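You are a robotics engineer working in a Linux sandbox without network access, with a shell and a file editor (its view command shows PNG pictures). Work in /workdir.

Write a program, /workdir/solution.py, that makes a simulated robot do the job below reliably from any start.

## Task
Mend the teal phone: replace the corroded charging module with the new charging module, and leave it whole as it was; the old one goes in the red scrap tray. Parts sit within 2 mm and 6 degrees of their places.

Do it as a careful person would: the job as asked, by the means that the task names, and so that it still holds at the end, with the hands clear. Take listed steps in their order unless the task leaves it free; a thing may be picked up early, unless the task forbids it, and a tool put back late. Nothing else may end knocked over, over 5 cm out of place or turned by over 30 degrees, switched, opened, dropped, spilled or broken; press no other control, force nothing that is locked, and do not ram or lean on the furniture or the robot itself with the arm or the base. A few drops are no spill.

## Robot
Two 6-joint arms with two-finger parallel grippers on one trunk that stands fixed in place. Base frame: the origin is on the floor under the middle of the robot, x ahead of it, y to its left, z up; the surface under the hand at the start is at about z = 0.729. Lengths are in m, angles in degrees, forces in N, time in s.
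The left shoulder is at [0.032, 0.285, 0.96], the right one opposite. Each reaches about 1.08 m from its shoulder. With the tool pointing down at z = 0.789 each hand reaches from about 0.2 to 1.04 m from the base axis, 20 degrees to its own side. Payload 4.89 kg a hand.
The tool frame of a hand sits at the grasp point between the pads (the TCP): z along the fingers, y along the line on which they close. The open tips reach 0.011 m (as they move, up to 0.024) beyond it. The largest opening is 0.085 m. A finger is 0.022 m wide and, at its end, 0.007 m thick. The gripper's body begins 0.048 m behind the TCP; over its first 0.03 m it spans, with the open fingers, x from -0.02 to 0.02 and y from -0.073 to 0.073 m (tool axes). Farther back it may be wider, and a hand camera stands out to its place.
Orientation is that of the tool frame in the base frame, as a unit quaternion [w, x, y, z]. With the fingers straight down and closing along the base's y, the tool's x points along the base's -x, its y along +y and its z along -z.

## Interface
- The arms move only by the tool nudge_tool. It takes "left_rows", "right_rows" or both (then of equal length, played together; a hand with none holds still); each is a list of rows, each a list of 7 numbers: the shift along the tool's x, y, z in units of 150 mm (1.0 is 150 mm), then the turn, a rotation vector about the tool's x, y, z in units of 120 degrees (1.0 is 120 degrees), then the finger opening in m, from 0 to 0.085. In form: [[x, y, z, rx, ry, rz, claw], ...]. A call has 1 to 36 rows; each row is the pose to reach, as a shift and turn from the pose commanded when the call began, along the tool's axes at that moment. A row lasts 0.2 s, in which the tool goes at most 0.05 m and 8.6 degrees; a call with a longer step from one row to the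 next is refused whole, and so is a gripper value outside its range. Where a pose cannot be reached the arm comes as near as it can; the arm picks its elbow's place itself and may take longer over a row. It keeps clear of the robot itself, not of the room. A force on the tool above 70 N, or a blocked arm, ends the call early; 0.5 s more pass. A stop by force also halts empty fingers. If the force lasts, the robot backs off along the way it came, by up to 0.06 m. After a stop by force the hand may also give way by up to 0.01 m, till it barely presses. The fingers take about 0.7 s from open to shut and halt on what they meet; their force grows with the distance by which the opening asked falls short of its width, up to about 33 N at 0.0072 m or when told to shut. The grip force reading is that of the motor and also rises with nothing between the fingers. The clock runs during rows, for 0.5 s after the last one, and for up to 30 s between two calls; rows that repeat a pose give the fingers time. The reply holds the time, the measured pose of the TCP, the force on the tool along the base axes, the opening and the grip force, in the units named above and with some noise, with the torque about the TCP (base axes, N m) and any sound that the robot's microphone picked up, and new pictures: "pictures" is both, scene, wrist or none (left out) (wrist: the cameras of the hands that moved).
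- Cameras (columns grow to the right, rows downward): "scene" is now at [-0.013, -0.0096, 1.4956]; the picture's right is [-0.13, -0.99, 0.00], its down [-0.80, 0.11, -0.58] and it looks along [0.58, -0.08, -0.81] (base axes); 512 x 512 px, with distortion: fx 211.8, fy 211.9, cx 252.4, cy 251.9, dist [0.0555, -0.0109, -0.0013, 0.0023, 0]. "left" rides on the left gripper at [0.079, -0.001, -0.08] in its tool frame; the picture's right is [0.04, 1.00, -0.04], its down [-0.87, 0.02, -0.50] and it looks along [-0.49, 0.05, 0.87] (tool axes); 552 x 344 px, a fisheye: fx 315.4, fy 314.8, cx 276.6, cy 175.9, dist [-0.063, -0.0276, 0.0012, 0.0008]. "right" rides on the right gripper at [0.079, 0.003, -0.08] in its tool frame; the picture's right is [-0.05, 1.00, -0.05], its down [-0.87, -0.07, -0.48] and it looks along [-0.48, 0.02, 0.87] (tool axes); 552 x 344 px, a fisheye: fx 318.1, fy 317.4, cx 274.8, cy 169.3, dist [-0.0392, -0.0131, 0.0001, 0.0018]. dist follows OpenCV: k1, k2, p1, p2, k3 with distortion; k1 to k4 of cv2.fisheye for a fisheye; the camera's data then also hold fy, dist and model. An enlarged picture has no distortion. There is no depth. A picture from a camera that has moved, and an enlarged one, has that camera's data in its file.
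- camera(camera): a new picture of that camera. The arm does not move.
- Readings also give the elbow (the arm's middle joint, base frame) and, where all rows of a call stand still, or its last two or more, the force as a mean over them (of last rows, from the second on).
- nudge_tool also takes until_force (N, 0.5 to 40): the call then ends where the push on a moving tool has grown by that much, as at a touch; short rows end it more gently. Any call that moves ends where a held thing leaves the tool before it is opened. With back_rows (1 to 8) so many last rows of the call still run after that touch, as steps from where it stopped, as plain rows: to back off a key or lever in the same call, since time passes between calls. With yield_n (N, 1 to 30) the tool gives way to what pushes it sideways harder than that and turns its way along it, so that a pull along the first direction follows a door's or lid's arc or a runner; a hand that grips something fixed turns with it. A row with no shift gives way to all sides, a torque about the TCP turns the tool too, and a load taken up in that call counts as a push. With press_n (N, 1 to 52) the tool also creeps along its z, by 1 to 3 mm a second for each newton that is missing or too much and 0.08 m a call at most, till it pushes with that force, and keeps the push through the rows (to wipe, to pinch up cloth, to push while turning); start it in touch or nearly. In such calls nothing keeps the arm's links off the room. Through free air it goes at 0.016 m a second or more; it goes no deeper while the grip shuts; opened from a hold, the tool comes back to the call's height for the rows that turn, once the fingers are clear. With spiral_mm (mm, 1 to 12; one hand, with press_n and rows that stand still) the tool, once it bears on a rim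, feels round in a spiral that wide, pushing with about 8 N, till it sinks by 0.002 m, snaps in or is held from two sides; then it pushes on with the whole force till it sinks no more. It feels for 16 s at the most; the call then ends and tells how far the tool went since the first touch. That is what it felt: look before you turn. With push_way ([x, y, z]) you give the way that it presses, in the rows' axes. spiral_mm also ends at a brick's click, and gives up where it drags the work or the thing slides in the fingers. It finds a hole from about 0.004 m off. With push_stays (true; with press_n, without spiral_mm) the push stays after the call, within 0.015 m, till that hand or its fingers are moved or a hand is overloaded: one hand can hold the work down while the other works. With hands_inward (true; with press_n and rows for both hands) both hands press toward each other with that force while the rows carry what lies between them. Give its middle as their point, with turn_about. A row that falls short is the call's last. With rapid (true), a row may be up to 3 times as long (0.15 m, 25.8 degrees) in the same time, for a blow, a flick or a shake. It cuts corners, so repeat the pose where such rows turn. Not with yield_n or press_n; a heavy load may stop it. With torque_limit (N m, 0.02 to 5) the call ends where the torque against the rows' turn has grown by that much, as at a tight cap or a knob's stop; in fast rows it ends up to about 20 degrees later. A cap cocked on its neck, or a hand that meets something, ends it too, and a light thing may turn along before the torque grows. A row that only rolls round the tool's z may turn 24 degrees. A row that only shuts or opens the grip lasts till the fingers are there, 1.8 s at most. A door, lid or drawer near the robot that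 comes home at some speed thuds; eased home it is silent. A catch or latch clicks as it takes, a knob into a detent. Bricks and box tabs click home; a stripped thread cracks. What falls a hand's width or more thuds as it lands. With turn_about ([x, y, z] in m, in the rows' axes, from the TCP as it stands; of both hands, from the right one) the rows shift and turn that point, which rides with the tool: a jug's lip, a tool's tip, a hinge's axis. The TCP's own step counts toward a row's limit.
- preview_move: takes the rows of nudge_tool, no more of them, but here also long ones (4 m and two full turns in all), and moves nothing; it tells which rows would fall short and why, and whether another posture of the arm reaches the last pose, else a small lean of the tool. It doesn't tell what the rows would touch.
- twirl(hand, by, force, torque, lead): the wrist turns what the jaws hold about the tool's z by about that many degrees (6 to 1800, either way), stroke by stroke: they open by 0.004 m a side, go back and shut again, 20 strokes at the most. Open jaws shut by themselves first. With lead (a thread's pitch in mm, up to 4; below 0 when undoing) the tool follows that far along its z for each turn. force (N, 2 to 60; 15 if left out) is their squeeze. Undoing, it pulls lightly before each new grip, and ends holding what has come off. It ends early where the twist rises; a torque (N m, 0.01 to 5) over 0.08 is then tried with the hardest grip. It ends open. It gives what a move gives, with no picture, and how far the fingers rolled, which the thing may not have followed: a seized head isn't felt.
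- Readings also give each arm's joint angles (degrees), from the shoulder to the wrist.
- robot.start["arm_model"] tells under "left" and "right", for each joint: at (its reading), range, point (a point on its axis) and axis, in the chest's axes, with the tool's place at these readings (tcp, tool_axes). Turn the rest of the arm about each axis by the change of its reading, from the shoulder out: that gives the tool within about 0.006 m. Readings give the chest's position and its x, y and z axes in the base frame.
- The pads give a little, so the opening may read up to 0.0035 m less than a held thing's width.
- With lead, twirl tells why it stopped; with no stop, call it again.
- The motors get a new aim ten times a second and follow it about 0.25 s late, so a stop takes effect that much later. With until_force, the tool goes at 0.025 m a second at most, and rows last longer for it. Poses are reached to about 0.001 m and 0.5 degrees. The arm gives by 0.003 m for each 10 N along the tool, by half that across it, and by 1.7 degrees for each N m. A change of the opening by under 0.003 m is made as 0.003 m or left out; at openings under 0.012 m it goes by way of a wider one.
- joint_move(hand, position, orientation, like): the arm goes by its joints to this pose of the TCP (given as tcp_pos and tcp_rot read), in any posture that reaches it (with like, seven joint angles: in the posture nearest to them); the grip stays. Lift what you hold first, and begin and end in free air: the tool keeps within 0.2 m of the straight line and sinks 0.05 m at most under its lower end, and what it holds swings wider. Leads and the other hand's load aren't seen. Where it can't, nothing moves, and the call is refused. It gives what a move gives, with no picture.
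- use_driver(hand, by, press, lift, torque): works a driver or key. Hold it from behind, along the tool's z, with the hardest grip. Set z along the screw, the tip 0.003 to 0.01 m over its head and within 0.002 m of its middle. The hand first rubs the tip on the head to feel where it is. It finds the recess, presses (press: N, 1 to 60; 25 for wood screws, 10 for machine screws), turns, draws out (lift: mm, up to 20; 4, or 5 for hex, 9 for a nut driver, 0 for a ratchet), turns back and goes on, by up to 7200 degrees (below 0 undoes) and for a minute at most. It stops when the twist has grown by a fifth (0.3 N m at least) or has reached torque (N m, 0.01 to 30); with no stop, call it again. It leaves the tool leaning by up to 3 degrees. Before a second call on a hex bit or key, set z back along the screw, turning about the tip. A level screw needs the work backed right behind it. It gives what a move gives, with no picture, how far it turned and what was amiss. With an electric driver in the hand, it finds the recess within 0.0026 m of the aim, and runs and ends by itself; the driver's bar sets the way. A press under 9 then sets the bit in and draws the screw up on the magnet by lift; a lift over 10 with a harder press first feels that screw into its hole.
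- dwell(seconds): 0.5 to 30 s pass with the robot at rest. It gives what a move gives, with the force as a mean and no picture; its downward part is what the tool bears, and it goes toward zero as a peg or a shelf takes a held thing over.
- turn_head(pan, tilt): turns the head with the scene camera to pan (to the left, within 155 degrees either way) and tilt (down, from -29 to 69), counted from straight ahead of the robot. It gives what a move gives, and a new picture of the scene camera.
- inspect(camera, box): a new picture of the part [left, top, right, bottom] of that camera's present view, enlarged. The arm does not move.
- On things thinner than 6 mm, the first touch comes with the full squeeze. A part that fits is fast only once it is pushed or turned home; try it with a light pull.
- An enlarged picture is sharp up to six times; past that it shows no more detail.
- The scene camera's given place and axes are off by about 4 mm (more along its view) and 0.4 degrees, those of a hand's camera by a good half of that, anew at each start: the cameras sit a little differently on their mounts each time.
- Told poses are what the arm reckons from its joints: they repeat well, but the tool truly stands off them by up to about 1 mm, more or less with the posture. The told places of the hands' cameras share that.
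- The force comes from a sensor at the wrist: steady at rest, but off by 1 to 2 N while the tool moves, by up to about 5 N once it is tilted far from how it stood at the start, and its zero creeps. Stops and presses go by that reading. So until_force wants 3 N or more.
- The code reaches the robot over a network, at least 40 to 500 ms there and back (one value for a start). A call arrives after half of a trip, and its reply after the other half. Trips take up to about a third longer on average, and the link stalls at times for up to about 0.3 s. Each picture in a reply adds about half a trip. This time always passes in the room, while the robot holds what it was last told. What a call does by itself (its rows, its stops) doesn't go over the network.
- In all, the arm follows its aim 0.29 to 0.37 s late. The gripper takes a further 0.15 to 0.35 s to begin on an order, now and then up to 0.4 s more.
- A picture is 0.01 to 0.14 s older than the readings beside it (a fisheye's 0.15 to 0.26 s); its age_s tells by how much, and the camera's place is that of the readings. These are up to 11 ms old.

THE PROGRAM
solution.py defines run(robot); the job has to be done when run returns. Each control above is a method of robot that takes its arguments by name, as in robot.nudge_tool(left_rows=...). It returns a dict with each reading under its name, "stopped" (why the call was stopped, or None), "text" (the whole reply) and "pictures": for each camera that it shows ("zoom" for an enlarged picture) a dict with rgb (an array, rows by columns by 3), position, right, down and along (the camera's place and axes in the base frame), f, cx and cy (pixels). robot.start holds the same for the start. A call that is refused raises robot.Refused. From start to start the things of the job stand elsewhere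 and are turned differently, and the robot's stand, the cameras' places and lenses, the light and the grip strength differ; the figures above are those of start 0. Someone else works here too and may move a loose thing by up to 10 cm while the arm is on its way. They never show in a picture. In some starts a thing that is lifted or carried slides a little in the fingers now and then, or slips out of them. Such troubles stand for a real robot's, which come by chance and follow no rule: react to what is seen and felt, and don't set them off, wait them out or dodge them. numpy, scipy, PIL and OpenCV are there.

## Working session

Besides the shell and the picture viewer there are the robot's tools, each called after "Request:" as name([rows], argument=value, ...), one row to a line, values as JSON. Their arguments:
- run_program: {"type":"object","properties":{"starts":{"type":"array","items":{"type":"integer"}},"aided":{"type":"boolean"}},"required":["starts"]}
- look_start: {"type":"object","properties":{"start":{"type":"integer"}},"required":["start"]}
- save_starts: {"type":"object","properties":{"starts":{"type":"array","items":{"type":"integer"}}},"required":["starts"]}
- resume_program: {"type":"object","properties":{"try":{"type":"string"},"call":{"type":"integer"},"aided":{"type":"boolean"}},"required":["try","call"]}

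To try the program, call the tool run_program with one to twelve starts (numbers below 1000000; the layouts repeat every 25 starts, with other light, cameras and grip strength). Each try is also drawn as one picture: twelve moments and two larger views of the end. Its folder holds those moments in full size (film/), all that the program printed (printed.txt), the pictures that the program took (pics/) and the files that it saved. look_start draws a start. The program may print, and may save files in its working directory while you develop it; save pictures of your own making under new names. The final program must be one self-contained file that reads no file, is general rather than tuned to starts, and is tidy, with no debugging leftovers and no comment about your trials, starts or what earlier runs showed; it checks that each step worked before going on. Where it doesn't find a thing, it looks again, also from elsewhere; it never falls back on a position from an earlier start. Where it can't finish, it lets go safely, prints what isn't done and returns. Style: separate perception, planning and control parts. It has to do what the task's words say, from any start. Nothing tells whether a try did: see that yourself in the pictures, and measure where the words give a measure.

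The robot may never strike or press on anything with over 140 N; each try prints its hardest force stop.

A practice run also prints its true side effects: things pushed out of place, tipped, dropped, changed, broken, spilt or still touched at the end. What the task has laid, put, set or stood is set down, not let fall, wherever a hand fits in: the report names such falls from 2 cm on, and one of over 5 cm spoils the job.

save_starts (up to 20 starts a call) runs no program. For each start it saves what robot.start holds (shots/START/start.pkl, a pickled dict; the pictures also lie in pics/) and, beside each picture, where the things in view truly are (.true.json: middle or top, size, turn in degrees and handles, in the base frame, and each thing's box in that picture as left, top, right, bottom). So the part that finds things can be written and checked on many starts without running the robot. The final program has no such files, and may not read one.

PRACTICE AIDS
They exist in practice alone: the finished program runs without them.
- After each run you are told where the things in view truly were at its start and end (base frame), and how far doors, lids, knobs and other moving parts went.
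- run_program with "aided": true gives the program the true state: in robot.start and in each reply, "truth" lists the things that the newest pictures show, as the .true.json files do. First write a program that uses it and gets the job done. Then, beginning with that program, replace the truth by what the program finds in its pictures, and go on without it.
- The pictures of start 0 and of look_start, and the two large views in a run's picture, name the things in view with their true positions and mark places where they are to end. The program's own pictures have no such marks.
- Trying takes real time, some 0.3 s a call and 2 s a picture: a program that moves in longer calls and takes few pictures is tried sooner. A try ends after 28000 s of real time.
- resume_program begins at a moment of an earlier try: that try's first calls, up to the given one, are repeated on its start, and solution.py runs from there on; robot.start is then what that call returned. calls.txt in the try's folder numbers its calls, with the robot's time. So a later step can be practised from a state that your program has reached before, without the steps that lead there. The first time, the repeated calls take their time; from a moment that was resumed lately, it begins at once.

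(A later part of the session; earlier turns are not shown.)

```bash
cd /workdir && cat build.sh && wc -l src/* dev/*.py && cat src/1_model.py
```

```text
#!/bin/bash
# build.sh [dev]
cd /workdir; cat src/[1-5]_*.py > solution.py; cp solution.py dev/final.py
[ "$1" = dev ] && cat dev/hooks.py >> solution.py
python3 -c "import solution" 
   272 src/1_model.py
   304 src/2_perception.py
    88 src/3_planning.py
   102 src/4_control.py
   321 src/5_job.py
    42 dev/calib0.py
    27 dev/e1.py
    15 dev/e2.py
    12 dev/e3.py
    24 dev/e4.py
    26 dev/e5.py
    27 dev/e6.py
    17 dev/e7.py
     6 dev/e8.py
    21 dev/e9.py
  1087 dev/final.py
    61 dev/fitgeo.py
    37 dev/geo.py
    73 dev/hooks.py
    83 dev/lib0.py
    12 dev/tools.py
  2657 total
"""Mend the teal phone: swap its corroded charging module for the new one.

The right hand takes the phone apart from the top (cover, battery, speaker, link strip), lays the parts on the
bench mat, puts the corroded module in the scrap tray and builds the phone up again round the new module.

Sections: geometry, what the things look like, perception, planning, control, the job.
Poses are 4 x 4 matrices in metres. A part's frame lies in the middle of its top face with z up; once the part
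is fitted, x points to the phone's camera end. The phone's frame lies amid the holder's four screw heads.
"""
from dataclasses import dataclass

import cv2
import numpy as np
from scipy import fft
from scipy.optimize import least_squares
from scipy.spatial.transform import Rotation

MM = 1e-3


class Unfinished(Exception):
    """The job cannot go on."""


class Setback(Exception):
    """A step went wrong in a way that another attempt may put right."""


# ======================================================================================================
# Geometry
# ======================================================================================================

inv = np.linalg.inv


def pose(position=(0, 0, 0), yaw=0.0, pitch=0.0, roll=0.0):
    matrix = np.eye(4)
    matrix[:3, :3] = Rotation.from_euler("ZYX", [yaw, pitch, roll], degrees=True).as_matrix()
    matrix[:3, 3] = position
    return matrix


def twist(vector):
    """The pose of a shift (first three numbers) and a rotation vector (last three)."""
    matrix = np.eye(4)
    matrix[:3, :3] = Rotation.from_rotvec(vector[3:]).as_matrix()
    matrix[:3, 3] = vector[:3]
    return matrix


def untwist(matrix):
    return np.r_[matrix[:3, 3], Rotation.from_matrix(matrix[:3, :3]).as_rotvec()]


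def apply(matrix, points):
    return np.asarray(points, float) @ matrix[:3, :3].T + matrix[:3, 3]


def shifted(matrix, by):
    return pose(by) @ matrix


def raised(matrix, by):
    return shifted(matrix, (0, 0, by))


def at_height(matrix, z):
    return raised(matrix, z - matrix[2, 3])


def yaw_of(matrix):
    return np.degrees(np.arctan2(matrix[1, 0] - matrix[0, 1], matrix[0, 0] + matrix[1, 1]))


def tilt_of(matrix):
    return np.degrees(np.arccos(np.clip(matrix[2, 2], -1, 1)))


def levelled(matrix):
    return pose(matrix[:3, 3], yaw_of(matrix))


def apart(first, second):
    """Level distance between two poses."""
    return np.linalg.norm(first[:2, 3] - second[:2, 3])


def wrap(angle):
    return (angle + 180) % 360 - 180


def square(centre, half):
    """Corners of a level square."""
    return np.asarray(centre) + half * np.array([[1, 1, 0], [1, -1, 0], [-1, -1, 0], [-1, 1, 0]])


def blocked(points, eye, boxes):
    """Which points are hidden from the eye by axis-parallel boxes, each a (low corner, high corner)."""
    hidden = np.zeros(len(points), bool)
    rays = eye - points + 1e-12
    for low, high in boxes:
        first, second = (low - points) / rays, (high - points) / rays
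        enter, leave = np.minimum(first, second).max(1), np.maximum(first, second).min(1)
        hidden |= (enter < leave) & (leave > 0) & (enter < 1)
    return hidden


# ======================================================================================================
# What the things look like: millimetres at nominal size; the true size is measured on the holder
# ======================================================================================================

COLOURS = {
    "teal": (35, 115, 120), "blue": (55, 85, 140), "brown": (115, 85, 62), "orange": (205, 122, 42),
    "yellow": (215, 180, 60), "red": (170, 42, 36), "black": (48, 48, 48), "white": (190, 190, 190),
}


@dataclass(frozen=True)
class Block:
    """A box with rounded corners; one without thickness is a print on a face."""
    colour: str
    centre: tuple
    half: tuple
    top: float = 0.0
    thick: float = 0.0
    radius: float = 0.0
    yaw: float = 0.0


@dataclass(frozen=True)
class Part:
    name: str
    blocks: tuple
    seat: tuple             # x and z of the part's frame in the phone's
    width: float            # between the fingers
    depth: float            # how far below its top the fingertips take it
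    press_opening: float    # finger opening for pressing it home
    press_yaw: float = 0.0
    grip_x: float = 0.0


def module_blocks(board, port):
    return (Block(board, (0, 0), (11.5, 20.9), thick=4.4, radius=1.2),
            Block(port, (-7.6, 0), (3.8, 4.15)),
            Block(board, (16.0, 0), (4.5, 7.3), top=-2.9, thick=1.5),
            Block("yellow", (16.2, 0), (2.4, 5.3), top=-2.9))


COVER = Part("back cover", (
    Block("teal", (0, 0), (69.0, 31.3), thick=11.8, radius=9.0),
    Block("white", (-23.0, -2.0), (11.5, 18.9), yaw=4.0),
), seat=(0, 12.7), width=62.9, depth=9.0, press_opening=36)
BATTERY = Part("battery", (
    Block("black", (0, 0), (29.5, 23.0), thick=7.2, radius=1.5),
    Block("white", (-7.7, 0), (14.65, 18.85)),
    Block("yellow", (20.0, 0), (2.7, 22.0)),
), seat=(-0.6, 10.2), width=46.0, depth=6.0, press_opening=22)
SPEAKER = Part("speaker box", (
    Block("black", (0, 0), (11.5, 26.4), thick=9.0, radius=1.0),
    Block("white", (0, -13.5), (7.35, 9.45), radius=5.3),
), seat=(-52.8, 10.5), width=53.2, depth=6.2, press_opening=32)
STRIP = Part("link strip", (
    Block("orange", (0, 0), (30.2, 7.3), top=-6.8, thick=0.9),
    Block("white", (-34.9, 0), (4.7, 7.3), thick=6.0),
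    Block("white", (34.9, 0), (4.7, 7.3), thick=6.0),
    Block("white", (-34.9, 0), (3.15, 5.75)),
    Block("white", (34.9, 0), (3.15, 5.75)),
), seat=(-0.6, 9.0), width=14.7, depth=4.2, press_opening=63, press_yaw=90, grip_x=31.0)
OLD_MODULE = Part("corroded module", module_blocks("brown", "brown"),
                  seat=(-52.8, 5.9), width=41.8, depth=3.4, press_opening=20)
NEW_MODULE = Part("new module", module_blocks("blue", "white"),
                  seat=(-52.8, 5.9), width=41.8, depth=3.4, press_opening=20)

STACK = (STRIP, SPEAKER, BATTERY, COVER)       # what lies over the module, in the order of fitting

SCREWS = np.array([(x * 80.5, y * 25.1, 0) for x in (-1, 1) for y in (-1, 1)])
SCREW_RADIUS = 3.2
HOLDER_PLATE = Block("white", (0, 0), (100.3, 57.5), top=-4.2, thick=16.8, radius=6.0)
CLOSED_PHONE = (
    HOLDER_PLATE,
    Block("black", (-80.4, 0), (10.8, 35.4), thick=4.0),
    Block("black", (80.4, 0), (10.8, 35.4), thick=4.0),
    Block("teal", (0, 0), (69.0, 31.3), top=12.7, thick=11.8, radius=9.0),
    Block("white", (-23.0, -2.0), (11.5, 18.9), top=12.7, yaw=4.0),
)
BOARD_LEVEL = -21.0         # parts board and bench mat, in the phone's frame
MAT_LEVEL = -28.4
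TRAY_HALF = (50.0, 40.0)
TRAY_FLOOR = 4.0            # above the board
TRAY_HEIGHT = 20.0
PROUD = 1.2                 # a part that lies in its seat stands so much higher till it is pressed home


class Shape:
    """Blocks at their true size, as outline points with normals and as coloured points on the top faces."""

    def __init__(self, blocks, scale=1.0):
        unit = scale * MM
        size = max(np.hypot(*np.add(np.abs(block.centre), block.half)) for block in blocks)
        outlines = [self._outline(block, size / 16) for block in blocks]
        counts = [len(points) for points, _ in outlines]
        self.radius = size * unit
        self.height = max(block.thick - block.top for block in blocks) * unit
        self.points = np.vstack([points for points, _ in outlines]) * unit
        self.normals = np.vstack([normals for _, normals in outlines])
        self.thick = np.repeat([block.thick for block in blocks], counts) * unit
        self.solids = [self._core(block) * unit for block in blocks if block.thick]
        self.faces = [(block.colour, self._face(block, blocks[i + 1:]) * unit) for i, block in enumerate(blocks)]
        self.faces = [(colour, points) for colour, points in self.faces if len(points)]

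    @staticmethod
    def _frame(block):
        return pose((*block.centre, block.top), block.yaw)

    @staticmethod
    def _core(block):
        half = np.subtract(block.half, 0.4 + 0.3 * block.radius)
        return np.array([[*(block.centre - half), block.top - block.thick + 0.2],
                         [*(block.centre + half), block.top - 0.2]])

    @classmethod
    def _outline(cls, block, spacing):
        points, normals = [], []
        for quarter in range(4):
            frame = cls._frame(block) @ pose(yaw=90 * quarter)
            out, along = block.half[::-1] if quarter % 2 else block.half
            straight = along - max(block.radius, 1.0)
            spots = [(out, y, 1, 0) for y in np.linspace(-straight, straight, max(3, round(2 * straight / spacing)))]
            if block.radius > 2:
                spots += [(out + block.radius * (np.cos(a) - 1), along + block.radius * (np.sin(a) - 1),
                           np.cos(a), np.sin(a)) for a in np.radians([18, 36, 54, 72])]
            points += [apply(frame, (x, y, 0)) for x, y, _, _ in spots]
            normals += [frame[:3, :3] @ (x, y, 0) for _, _, x, y in spots]
        return np.array(points), np.array(normals)

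    @classmethod
    def _face(cls, block, above):
        steps = np.linspace(-0.85, 0.85, 9)
        points = apply(cls._frame(block), [(x * block.half[0], y * block.half[1], 0) for x in steps for y in steps])
        for other in above:
            local = apply(inv(cls._frame(other)), points)
            points = points[(np.abs(local[:, :2]) > np.add(other.half, 1.0)).any(1)]
        return points

    def outline_from(self, eye):
        """The outline as an eye (in the shape's frame) sees it: points, normals, and which lie at a wall's foot."""
        foot = (((eye - self.points) * self.normals).sum(1) > 0) & (self.thick > 0)
        points = self.points - np.outer(self.thick * foot, (0, 0, 1))
        seen = ~blocked(points, eye, self.solids)
        return points[seen], self.normals[seen], foot[seen]


MAX_OPENING = 0.085


def finger_reach(opening):
    """How far the fingertips stand beyond the grasp point; the linkage pushes them out as it shuts."""
    return np.interp(opening / MM, [0, 8, 15, 25, 35, 45, 55, 65, 75, 85],
                     [24.0, 24.3, 24.3, 23.9, 23.2, 21.8, 20.1, 17.7, 14.6, 11.0]) * MM


def finger_boxes(opening):
    """Boxes round the pads, links and body of a gripper, in the hand's frame."""
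    side, tip = opening / 2 / MM, -finger_reach(opening) / MM
    boxes = [((-38, -45, 48), (38, 45, 150))]
    for x, near, far, low, high in ((12, side + 0.6, side + 9, tip - 1, tip + 40),
                                    (15, side + 5, side + 24, tip + 14, tip + 60),
                                    (21, side + 5, 75, tip + 36, 90)):
        boxes += [((-x, near, low), (x, far, high)), ((-x, -far, low), (x, -near, high))]
    return np.array(boxes) * MM
```

```bash
cd /workdir && cat src/2_perception.py
```

```text
# ======================================================================================================
# Perception
# ======================================================================================================

def told_pose(picture):
    """A camera's pose as the robot tells it: x right, y down, z along the view."""
    matrix = pose(picture["position"])
    axes = np.column_stack([picture["right"], picture["down"], picture["along"]])
    matrix[:3, :3] = Rotation.from_matrix(axes).as_matrix()
    return matrix


def chroma(rgb):
    logs = np.log(np.asarray(rgb, float) + 12)
    return logs[..., [0, 2]] - logs[..., [1]]


class Camera:
    """Takes enlarged pictures of chosen places. It rides on the given hand, or else stands still."""

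    def __init__(self, robot, name, picture, hand=None):
        self.robot, self.name, self.lens, self.hand = robot, name, picture, hand
        self.mount = inv(hand.pose) @ told_pose(picture) if hand else told_pose(picture)
        self.correction = np.eye(4)
        self.balance = np.ones(3)

    def pixels(self, points):
        """Where points lie in the camera's own, distorted picture."""
        local = apply(inv(self.hand.pose @ self.mount if self.hand else self.mount), points)
        flat = local[:, :2] / np.maximum(local[:, 2:], 1e-3)
        radius = np.linalg.norm(flat, axis=1, keepdims=True) + 1e-9
        k = self.lens.get("dist", (0, 0))
        if self.lens.get("model") == "fisheye":
            angle = np.arctan(radius)
            flat = flat * angle * (1 + k[0] * angle ** 2 + k[1] * angle ** 4) / radius
        else:
            flat = flat * (1 + k[0] * np.minimum(radius, 1.3) ** 2 + k[1] * np.minimum(radius, 1.3) ** 4)
        return flat * self.lens["f"] + (self.lens["cx"], self.lens["cy"])

    def look(self, points):
        size = np.array(self.lens["rgb"].shape[1::-1])
        pixels = self.pixels(points)
        low = np.clip(np.floor(pixels.min(0)), 0, size - 24)
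        high = np.clip(np.ceil(pixels.max(0)), low + 24, size)
        reply = self.robot.inspect(camera=self.name, box=[int(v) for v in (*low, *high)])
        return View(reply["pictures"]["zoom"], self)


class View:
    """An enlarged picture, free of distortion, with the camera's place."""

    def __init__(self, picture, camera):
        self.camera = camera
        self.told = told_pose(picture)
        self.focal, self.centre = picture["f"], np.array([picture["cx"], picture["cy"]])
        self.rgb = cv2.GaussianBlur(np.asarray(picture["rgb"], np.float32), (0, 0), 0.8)
        self.light = np.percentile(self.rgb.mean(2), 80)
        self.fingers = (camera.hand.pose, finger_boxes(camera.hand.width)) if camera.hand else None

    @property
    def pose(self):
        return self.told @ self.camera.correction

    @property
    def eye(self):
        return self.pose[:3, 3]

    def project(self, points, correction=None):
        local = apply(inv(self.pose if correction is None else self.told @ correction), points)
        return local[..., :2] / np.maximum(local[..., 2:], 1e-3) * self.focal + self.centre

    def pixel_size(self, point):
        return apply(inv(self.pose), point)[2] / self.focal

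    def slide(self, point, z):
        """The point at height z that looks the same as the given one."""
        return self.eye + (point - self.eye) * (z - self.eye[2]) / (point[2] - self.eye[2])

    def shows(self, points):
        """Which points lie in the picture and clear of the fingers."""
        pixels = self.project(points)
        seen = ((pixels > 3) & (pixels < np.array(self.rgb.shape[1::-1]) - 4)).all(-1)
        if self.fingers:
            to_hand = inv(self.fingers[0])
            seen &= ~blocked(apply(to_hand, points), apply(to_hand, self.eye), self.fingers[1])
        return seen

    def colours(self, points):
        """The colours seen at a two-dimensional array of points."""
        pixels = self.project(points).astype(np.float32)
        seen = cv2.remap(self.rgb, pixels[..., 0], pixels[..., 1], cv2.INTER_LINEAR, borderMode=cv2.BORDER_REPLICATE)
        return seen * self.camera.balance

    def plan(self, centre, half, step):
        """A level grid of points (rows along x, columns along y) and the colours seen on it."""
        offsets = np.arange(-round(half / step), round(half / step) + 1) * step
        points = np.stack(np.meshgrid(offsets, offsets, [0.0], indexing="ij"), -1)[:, :, 0] + centre
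        return points, self.colours(points)

    def likeness(self, rgb, colour):
        """From 0 to 1, how well colours of this picture pass for a named one, be it paler or deeper."""
        seen, wanted = chroma(rgb), chroma(COLOURS[colour])
        strength = np.clip(seen @ wanted / (wanted @ wanted + 1e-9), 0.6, 1.8)
        miss = np.linalg.norm(seen - strength[..., None] * wanted, axis=-1) / (0.17 + 0.12 * np.linalg.norm(wanted))
        shade = np.log((rgb.mean(-1) + 12) / (self.light + 12))
        darkest, lightest = {"black": (-9, -0.65), "white": (-0.45, 9), "brown": (-1.3, -0.2)}.get(colour, (-1.6, 9))
        return np.exp(-0.5 * (miss ** 2 + ((shade - np.clip(shade, darkest, lightest)) / 0.2) ** 2))

    def colour_match(self, shape, place):
        """How well the picture bears a shape's colours where it would lie."""
        marks = [self.likeness(self.colours(apply(place, points)[None])[0], colour).mean()
                 for colour, points in shape.faces]
        return np.sqrt(marks[0] * np.mean(marks))


@dataclass
class Sighting:
    pose: np.ndarray
    score: float


def edge_directions(rgb):
    """Edge strength (0 to 1) and doubled edge angle at each pixel, as complex numbers."""
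    smooth = cv2.GaussianBlur(np.log(rgb + 25).astype(np.float32), (0, 0), 1.1)
    along_x, along_y = np.gradient(smooth, axis=(0, 1))
    field = ((along_x + 1j * along_y) ** 2).sum(2)
    return field / ((along_x ** 2 + along_y ** 2).sum(2) + 0.04 ** 2)


def search(view, shape, centre, half, yaws=range(-180, 180, 5)):
    """The likeliest level pose of a shape within a square of a picture, by its outline and its colours."""
    step = shape.radius / 32
    margin = 44
    grid, rgb = view.plan(centre, half + margin * step, step)
    field = edge_directions(rgb) * view.shows(grid.reshape(-1, 3)).reshape(grid.shape[:2])
    size = [fft.next_fast_len(n) for n in field.shape]
    spectrum = fft.fft2(field.astype(np.complex64), size)
    candidates = []
    for yaw in yaws:
        place = pose(centre, yaw)
        points, normals, foot = shape.outline_from(apply(inv(place), view.eye))
        flat = np.array([view.slide(point, centre[2]) for point in apply(place, points)]) - centre
        cells = np.round(flat[:, :2] / step).astype(int) % size
        normals = normals @ place[:3, :3].T
        template = np.zeros(size, np.complex64)
        np.add.at(template, tuple(cells.T), (normals[:, 0] + 1j * normals[:, 1]) ** 2 / len(points))
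        scores = fft.ifft2(spectrum * fft.fft2(template).conj()).real
        scores = scores[margin:len(grid) - margin, margin:len(grid) - margin]
        for _ in range(4):
            row, column = np.unravel_index(scores.argmax(), scores.shape)
            candidates.append((scores[row, column], grid[row + margin, column + margin], yaw))
            scores[max(row - 8, 0):row + 9, max(column - 8, 0):column + 9] = 0
    best = Sighting(pose(centre), 0.0)
    for outline_score, position, yaw in sorted(candidates, key=lambda candidate: -candidate[0]):
        if outline_score <= best.score:
            break
        score = outline_score * view.colour_match(shape, pose(position, yaw))
        if score > best.score:
            best = Sighting(pose(position, yaw), score)
    return best


def trace_edges(view, points, normals, span):
    """For each point, how far along its normal the clearest colour step lies, and whether there is one."""
    pixel = view.pixel_size(points.mean(0))
    count = max(4, int(np.ceil(span / pixel / 0.7)))
    offsets = np.arange(-count - 1, count + 2) * 0.7 * pixel
    sideways = np.cross(normals, (0, 0, 1))[:, None]
    lines = points[:, None] + normals[:, None] * offsets[:, None]
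    profile = np.mean([np.sqrt(view.colours(lines + sideways * k * pixel) + 4) for k in (-3, -1.5, 0, 1.5, 3)], 0)
    slope = np.linalg.norm(profile[:, 2:] - profile[:, :-2], axis=2)
    offsets = offsets[1:-1]
    crest = np.zeros_like(slope, bool)
    crest[:, 1:-1] = (slope[:, 1:-1] > slope[:, :-2]) & (slope[:, 1:-1] >= slope[:, 2:])
    peak = np.clip((slope * crest * np.exp(-0.7 * (offsets / offsets[-1]) ** 2)).argmax(1), 1, 2 * count - 1)
    before, top, after = (slope[np.arange(len(points)), peak + k] for k in (-1, 0, 1))
    fraction = np.clip(0.5 * (after - before) / np.maximum(2 * top - before - after, 1e-6), -0.5, 0.5)
    return offsets[peak] + fraction * 0.7 * pixel, crest.any(1) & (top > 0.25)


def fit(views, shape, guess, freedom, spans=(2.5, 1.5, 0.9, 0.6)):
    """Draw a shape's outline onto the edges in some pictures.

    freedom is how far the guess may be off, in its own frame: three shifts (mm) and three turns (degrees).
    The score is the share of the outline that was found, times the match of the colours.
    """
    unit = np.r_[np.multiply(freedom[:3], MM), np.radians(freedom[3:])]
    change, found = np.zeros(6), 0.0
    for span in spans:
        place = guess @ twist(change * unit)
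        anchors, planes, levels, sought = [], [], [], 0
        for view in views:
            local, normals, foot = shape.outline_from(apply(inv(place), view.eye))
            usable = view.shows(apply(place, local)) & ~foot
            if not usable.any():
                continue
            local, normals = local[usable], normals[usable] @ place[:3, :3].T
            points = apply(place, local)
            offsets, clear = trace_edges(view, points, normals, span * MM)
            sight = np.cross(points + normals * offsets[:, None] - view.eye, np.cross(normals, place[:3, 2]))[clear]
            sight /= np.linalg.norm(sight, axis=1, keepdims=True)
            anchors.append(local[clear])
            planes.append(sight)
            levels.append(sight @ view.eye)
            sought += len(local)
        if sum(map(len, anchors)) < 15:
            return Sighting(guess, 0.0)
        anchors, planes, levels = np.vstack(anchors), np.vstack(planes), np.concatenate(levels)

        def misses(values):
            return ((apply(guess @ twist(values * unit), anchors) * planes).sum(1) - levels) / MM

        for _ in range(6):
            miss = misses(change)
            slopes = np.column_stack([(misses(change + 1e-4 * axis) - miss) / 1e-4 for axis in np.eye(6)])
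            weighted = slopes.T / (1 + (miss / (0.3 * span)) ** 2) / 0.35 ** 2
            change = change - np.linalg.solve(weighted @ slopes + np.eye(6), weighted @ miss + change)
        found = np.sum(np.abs(misses(change)) < 0.35) / sought
    place = guess @ twist(change * unit)
    return Sighting(place, found * np.sqrt(max(view.colour_match(shape, place) for view in views)))


def find_screw(view, near, half):
    """The pixel of the bright screw head on a black clamp that lies near a point, or None."""
    step, radius = 0.25 * MM, SCREW_RADIUS * MM
    grid, rgb = view.plan(near, half + 2 * radius, step)
    reach = round(2 * radius / step)
    disc = (np.hypot(*np.mgrid[-reach:reach + 1, -reach:reach + 1]) * step < radius).astype(np.float32)
    scores = cv2.matchTemplate(np.log(rgb.mean(2) + 12).astype(np.float32), disc, cv2.TM_CCOEFF_NORMED)
    row, column = np.unravel_index(scores.argmax(), scores.shape)
    if scores[row, column] < 0.7:
        return None
    centre = grid[row + reach, column + reach]
    angles = np.linspace(0, 2 * np.pi, 32, endpoint=False)
    normals = np.column_stack([np.cos(angles), np.sin(angles), 0 * angles])
    terms = np.column_stack([normals[:, :2], np.ones(len(angles))])
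    for span in (1.2 * MM, 0.7 * MM):
        offsets, clear = trace_edges(view, centre + radius * normals, normals, span)
        if not (clear & view.shows(centre + radius * normals)).all():
            return None
        solution = np.linalg.lstsq(terms, offsets, rcond=None)[0]
        centre, radius = centre + (*solution[:2], 0), radius + solution[2]
    return view.project(centre) if np.std(offsets - terms @ solution) < 0.09 * MM else None


def survey_holder(marks, guess):
    """The phone's pose and size and the hand camera's true seat, from (view, screw, pixel) marks.

    Also returns the typical miss, in mm.
    """
    unit = np.array([0.02, 0.02, 0.02, 10, 0.04, *[2 * MM] * 3, *np.radians([0.3] * 3)])

    def unpack(values):
        values = values * unit
        return guess @ pose(values[:3], values[3]), 1 + values[4], twist(values[5:])

    def misses(values):
        phone, scale, correction = unpack(values)
        return np.concatenate([(view.project(apply(phone, screw * scale * MM), correction) - pixel)
                               * view.pixel_size(phone[:3, 3]) / MM for view, screw, pixel in marks])

    solution = least_squares(lambda values: np.r_[misses(values) / 0.1, values], np.zeros(len(unit)), loss="soft_l1",
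                             f_scale=2.0).x
    return (*unpack(solution), np.median(np.abs(misses(solution))))


def balance_white(view, phone):
    """Set a camera's colour balance by the bare sides of the grey holder and the board beside it."""
    points = [(x, y, z) for x in range(-60, 61, 10) for y, z in ((-75, -21), (-48, -4), (48, -4), (75, -21))]
    view.camera.balance = np.ones(3)
    rgb = view.colours(apply(phone, np.array(points) * MM)[None])[0] + 1
    view.camera.balance = 1 / np.clip(np.median(rgb / rgb.mean(1, keepdims=True), axis=0), 0.75, 1.3)


def find_tray(view, centre, half):
    """The red tray (x along its length) within a square at half its height; the score is the share seen."""
    step = 2 * MM
    grid, rgb = view.plan(centre, half, step)
    tint = chroma(rgb)
    red = ((tint[..., 0] > 0.4) & (tint[..., 1] > -0.6 * tint[..., 0])).astype(np.float32)
    red = cv2.morphologyEx(red, cv2.MORPH_CLOSE, np.ones((5, 5), np.uint8))
    evidence = (2 * red - 1) * view.shows(grid.reshape(-1, 3)).reshape(red.shape)
    offsets = np.stack([*np.mgrid[-40:41, -40:41], np.zeros((81, 81))], -1) * step
    best = Sighting(pose(centre), 0.0)
    for yaw in range(-90, 90, 5):
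        inside = (np.abs(apply(pose(yaw=-yaw), offsets))[..., :2] < np.multiply(TRAY_HALF, MM)).all(2)
        kernel = cv2.GaussianBlur((inside / inside.sum()).astype(np.float32), (0, 0), 2)
        scores = cv2.filter2D(evidence, -1, kernel, borderType=cv2.BORDER_CONSTANT)
        if scores.max() > best.score:
            best = Sighting(pose(grid[np.unravel_index(scores.argmax(), scores.shape)], yaw), scores.max())
    return best


def find_free_mat(view, centre, half):
    """A grid on the bench, and how far each of its points lies from anything that is not bare green mat."""
    step = 3 * MM
    grid, rgb = view.plan(centre, half, step)
    tint = chroma(cv2.GaussianBlur(rgb, (0, 0), 1.0))
    green = (tint.sum(2) < -0.2) & (tint[..., 0] < -0.1) & (np.abs(edge_directions(rgb)) < 0.8)
    green &= view.shows(grid.reshape(-1, 3)).reshape(green.shape)
    room = cv2.distanceTransform(np.pad(green, 1).astype(np.uint8), cv2.DIST_L2, 5)[1:-1, 1:-1]
    return grid.reshape(-1, 3), room.ravel() * step
```

```bash
cd /workdir && cat src/3_planning.py src/4_control.py
```

```text
# ======================================================================================================
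# Planning
# ======================================================================================================

class Bench:
    """What is known about the work place, and the hand poses that follow from it."""

    def __init__(self, phone, scale):
        self.phone, self.scale, self.unit = phone, scale, scale * MM
        self.shapes = {part: Shape(part.blocks, scale) for part in (*STACK, OLD_MODULE, NEW_MODULE)}
        self.places = {part: self.seat(part) for part in (*STACK, OLD_MODULE)}
        self.tray = None

    def level(self, height):
        """The z of a nominal height in the phone's frame."""
        return self.phone[2, 3] + height * self.unit

    def seat(self, part):
        return self.phone @ pose(np.array([part.seat[0], 0, part.seat[1]]) * self.unit)

    def lies_in_seat(self, part, place, proud=PROUD + 1.0):
        """Whether both ends of a part are over its seat, and no higher than given (mm)."""
        length = np.abs(self.shapes[part].points[:, :2]).max(0)
        ends = np.array([[length[0], 0, 0], [-length[0], 0, 0], [0, length[1], 0], [0, -length[1], 0]])
        off = (apply(inv(self.seat(part)) @ place, ends) - ends) / MM
        return np.abs(off[:, :2]).max() < 1.3 and off[:, 2].mean() < proud and off[:, 2].max() < proud + 0.8

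    def width(self, part):
        return part.width * self.unit

    def grasp(self, part, place):
        """The hand's pose that holds a part at a place."""
        return place @ pose((part.grip_x * self.unit, 0, finger_reach(self.width(part)) - part.depth * self.unit))

    def hover(self, part, place, height):
        """An upright hand pose over the grasp, no lower than clears everything on the bench."""
        above = raised(levelled(self.grasp(part, place)), height)
        return at_height(above, max(above[2, 3], self.travel_level))

    @property
    def travel_level(self):
        return self.level(COVER.seat[1] + 8) + finger_reach(0)

    def carry_level(self, part):
        """The z at which a carried part's top goes: low, but with its underside above the open phone."""
        return self.level(SPEAKER.seat[1] + 5) + self.shapes[part].height

    def resting_levels(self, part):
        """The heights at which the top of a loose part may lie."""
        return [self.level(height) + self.shapes[part].height
                for height in (MAT_LEVEL, BOARD_LEVEL + 4, HOLDER_PLATE.top, OLD_MODULE.seat[1])]

    def parking(self, part, points, room, shoulder):
        """A place on the bare mat, near the phone and clear of the other parts."""
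        needed = max(self.shapes[part].radius + 0.008, self.width(part) / 2 + 0.025)
        for other, place in self.places.items():
            if other != part:
                away = np.linalg.norm(points[:, :2] - place[:2, 3], axis=1)
                room = np.minimum(room, away - self.shapes[other].radius - 0.02)
        stretch = np.linalg.norm(points[:, :2] - shoulder[:2], axis=1)
        cost = np.linalg.norm(points[:, :2] - self.phone[:2, 3], axis=1) + 0.2 * stretch
        usable = (room > needed) & (stretch > 0.35) & (stretch < 0.82) & (points[:, 0] < self.phone[0, 3])
        if not usable.any():
            raise Unfinished(f"no free place on the mat for the {part.name}")
        x, y, _ = points[usable][cost[usable].argmin()]
        return pose((x, y, self.level(MAT_LEVEL) + self.shapes[part].height), yaw_of(self.phone))

    def scrap_place(self):
        """Where the old module goes in the tray, with the fingers opening along the tray's length."""
        yaw = wrap(2 * (yaw_of(self.tray) + 90)) / 2
        z = self.level(BOARD_LEVEL + TRAY_FLOOR) + self.shapes[OLD_MODULE].height
        return pose((*self.tray[:2, 3], z), yaw)


def survey_poses(phone):
    """Hand poses round the phone that show the holder's screws from several sides."""
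    stations = (((0.035, 0, 0.125), 0, -18), ((0, 0.025, 0.105), 70, 0), ((-0.055, 0, 0.060), 0, 0),
                ((0, -0.025, 0.105), -70, 0), ((0.100, 0, 0.065), 0, 0))
    return [phone @ pose(*station) for station in stations]


def interpolate(start, goal, pace):
    """Poses along a straight move, none farther from the last than a row allows."""
    change = untwist(inv(start) @ goal)
    count = int(np.ceil(max(np.linalg.norm(change[:3]) / pace, np.degrees(np.linalg.norm(change[3:])) / 8, 1) - 1e-6))
    return [start @ twist(change * (i + 1) / count) for i in range(count)]


# ======================================================================================================
# Control
# ======================================================================================================

class Hand:
    """One arm and its gripper. Poses are of the grasp point: x away from the hand camera, z up the fingers."""

    TOOL_AXES = np.diag([-1.0, 1.0, -1.0, 1.0])
    TOUCH = 3.5                 # N
    SIDE_GIVE = 0.15 * MM       # per newton
    WRIST_RANGE = 160           # degrees either way

    def __init__(self, robot, side):
        self.robot, self.side = robot, side
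        self.sounds = ""
        self._read(robot.start)
        self.aim = self.pose
        self.opening = min(self.width, MAX_OPENING)
        self.shoulder = np.add(robot.start["chest position"], robot.start["arm_model"][side]["point"][0])

    def _read(self, reply):
        w, x, y, z = reply[f"{self.side}_tcp_rot"]
        tool = twist(np.r_[reply[f"{self.side}_tcp_pos"], Rotation.from_quat([x, y, z, w]).as_rotvec()])
        self.pose = tool @ self.TOOL_AXES
        self.width = reply[f"{self.side}_gripper_width"]
        self.force = np.array(reply[f"{self.side}_wrist_force"])
        self.sounds += " ".join(line for line in reply["text"].splitlines() if line.startswith("heard"))

    def _play(self, poses, **options):
        """Send poses as rows; returns why the arm stopped early, or None."""
        for first in range(0, len(poses), 36):
            batch, start = poses[first:first + 36], self.aim
            changes = [untwist(self.TOOL_AXES @ inv(start) @ goal @ self.TOOL_AXES) for goal in batch]
            rows = [np.r_[change[:3] / 0.15, np.degrees(change[3:]) / 120, self.opening].tolist() for change in changes]
            reply = self.robot.nudge_tool(**{f"{self.side}_rows": rows}, **options)
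            self._read(reply)
            self.aim = batch[-1]
            if reply["stopped"]:
                self.aim = self.pose
                if "row's line" in reply["stopped"]:
                    way = batch[-1][:3, 3] - start[:3, 3]
                    self.aim = shifted(start, way * ((self.pose - start)[:3, 3] @ way) / (way @ way + 1e-12))
                return reply["stopped"]
        return None

    def move(self, *goals, pace=0.03, settle=1):
        poses = []
        for start, goal in zip((self.aim, *goals), goals):
            poses += interpolate(start, goal, pace)
        stopped = self._play(poses + poses[-1:] * settle)
        if stopped:
            raise Setback(stopped)

    def feel(self, goal, pace=1.0 * MM):
        """Creep toward a pose; returns whether something was touched on the way."""
        stopped = self._play(interpolate(self.aim, goal, pace) + [goal], until_force=self.TOUCH)
        if stopped and "as was asked" not in stopped:
            raise Setback(stopped)
        return bool(stopped)

    def wrist_turn(self, goal):
        """How far from the middle of its range the wrist stands at a pose."""
        x, y, _ = goal[:3, 3] - self.shoulder
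        return wrap(yaw_of(goal) - np.degrees(np.arctan2(y, x) - np.arcsin(min(0.133 / np.hypot(x, y), 1))))

    def travel(self, goal, level, opening=None, pace=0.03):
        """Rise to a level, cross over with the wrist turning the way that is open to it, and go to the goal."""
        level = max(level, min(self.aim[2, 3], goal[2, 3]))
        start, end = (at_height(place, max(level, place[2, 3])) for place in (self.aim, goal))
        if opening is not None:
            if self.aim[2, 3] < level - 2 * MM:
                self.move(start, settle=0)
            self.opening = min(opening, MAX_OPENING)
        way = [start, end, goal]
        turn = self.wrist_turn(end) - self.wrist_turn(start)
        if abs(turn) > 120:
            way.insert(1, pose((start[:3, 3] + end[:3, 3]) / 2, yaw_of(start) + turn / 2))
        self.move(*way, pace=pace, settle=1 if abs(self.opening - self.width) < 0.01 else 4)

    def set_fingers(self, opening):
        self.opening = float(np.clip(opening, 0, MAX_OPENING))
        self.move(self.aim, settle=2)

    def holds(self, width):
        return abs(self.width - width) < 2 * MM and self.width > self.opening + 1.5 * MM

    @property
    def tip_level(self):
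        return self.pose[2, 3] - finger_reach(self.width)

    def press(self, most):
        """Push straight down ever harder, from a touch, till something snaps or the force is reached."""
        start, rest = self.aim, self.force
        self.sounds = ""
        for _ in range(12):
            push = self.force - rest
            if "snap" in self.sounds or push[2] > most:
                break
            self.move(shifted(self.aim, (*push[:2] * self.SIDE_GIVE, -2.0 * MM)), pace=2.0 * MM)
        self.move(start, pace=3 * MM)
```

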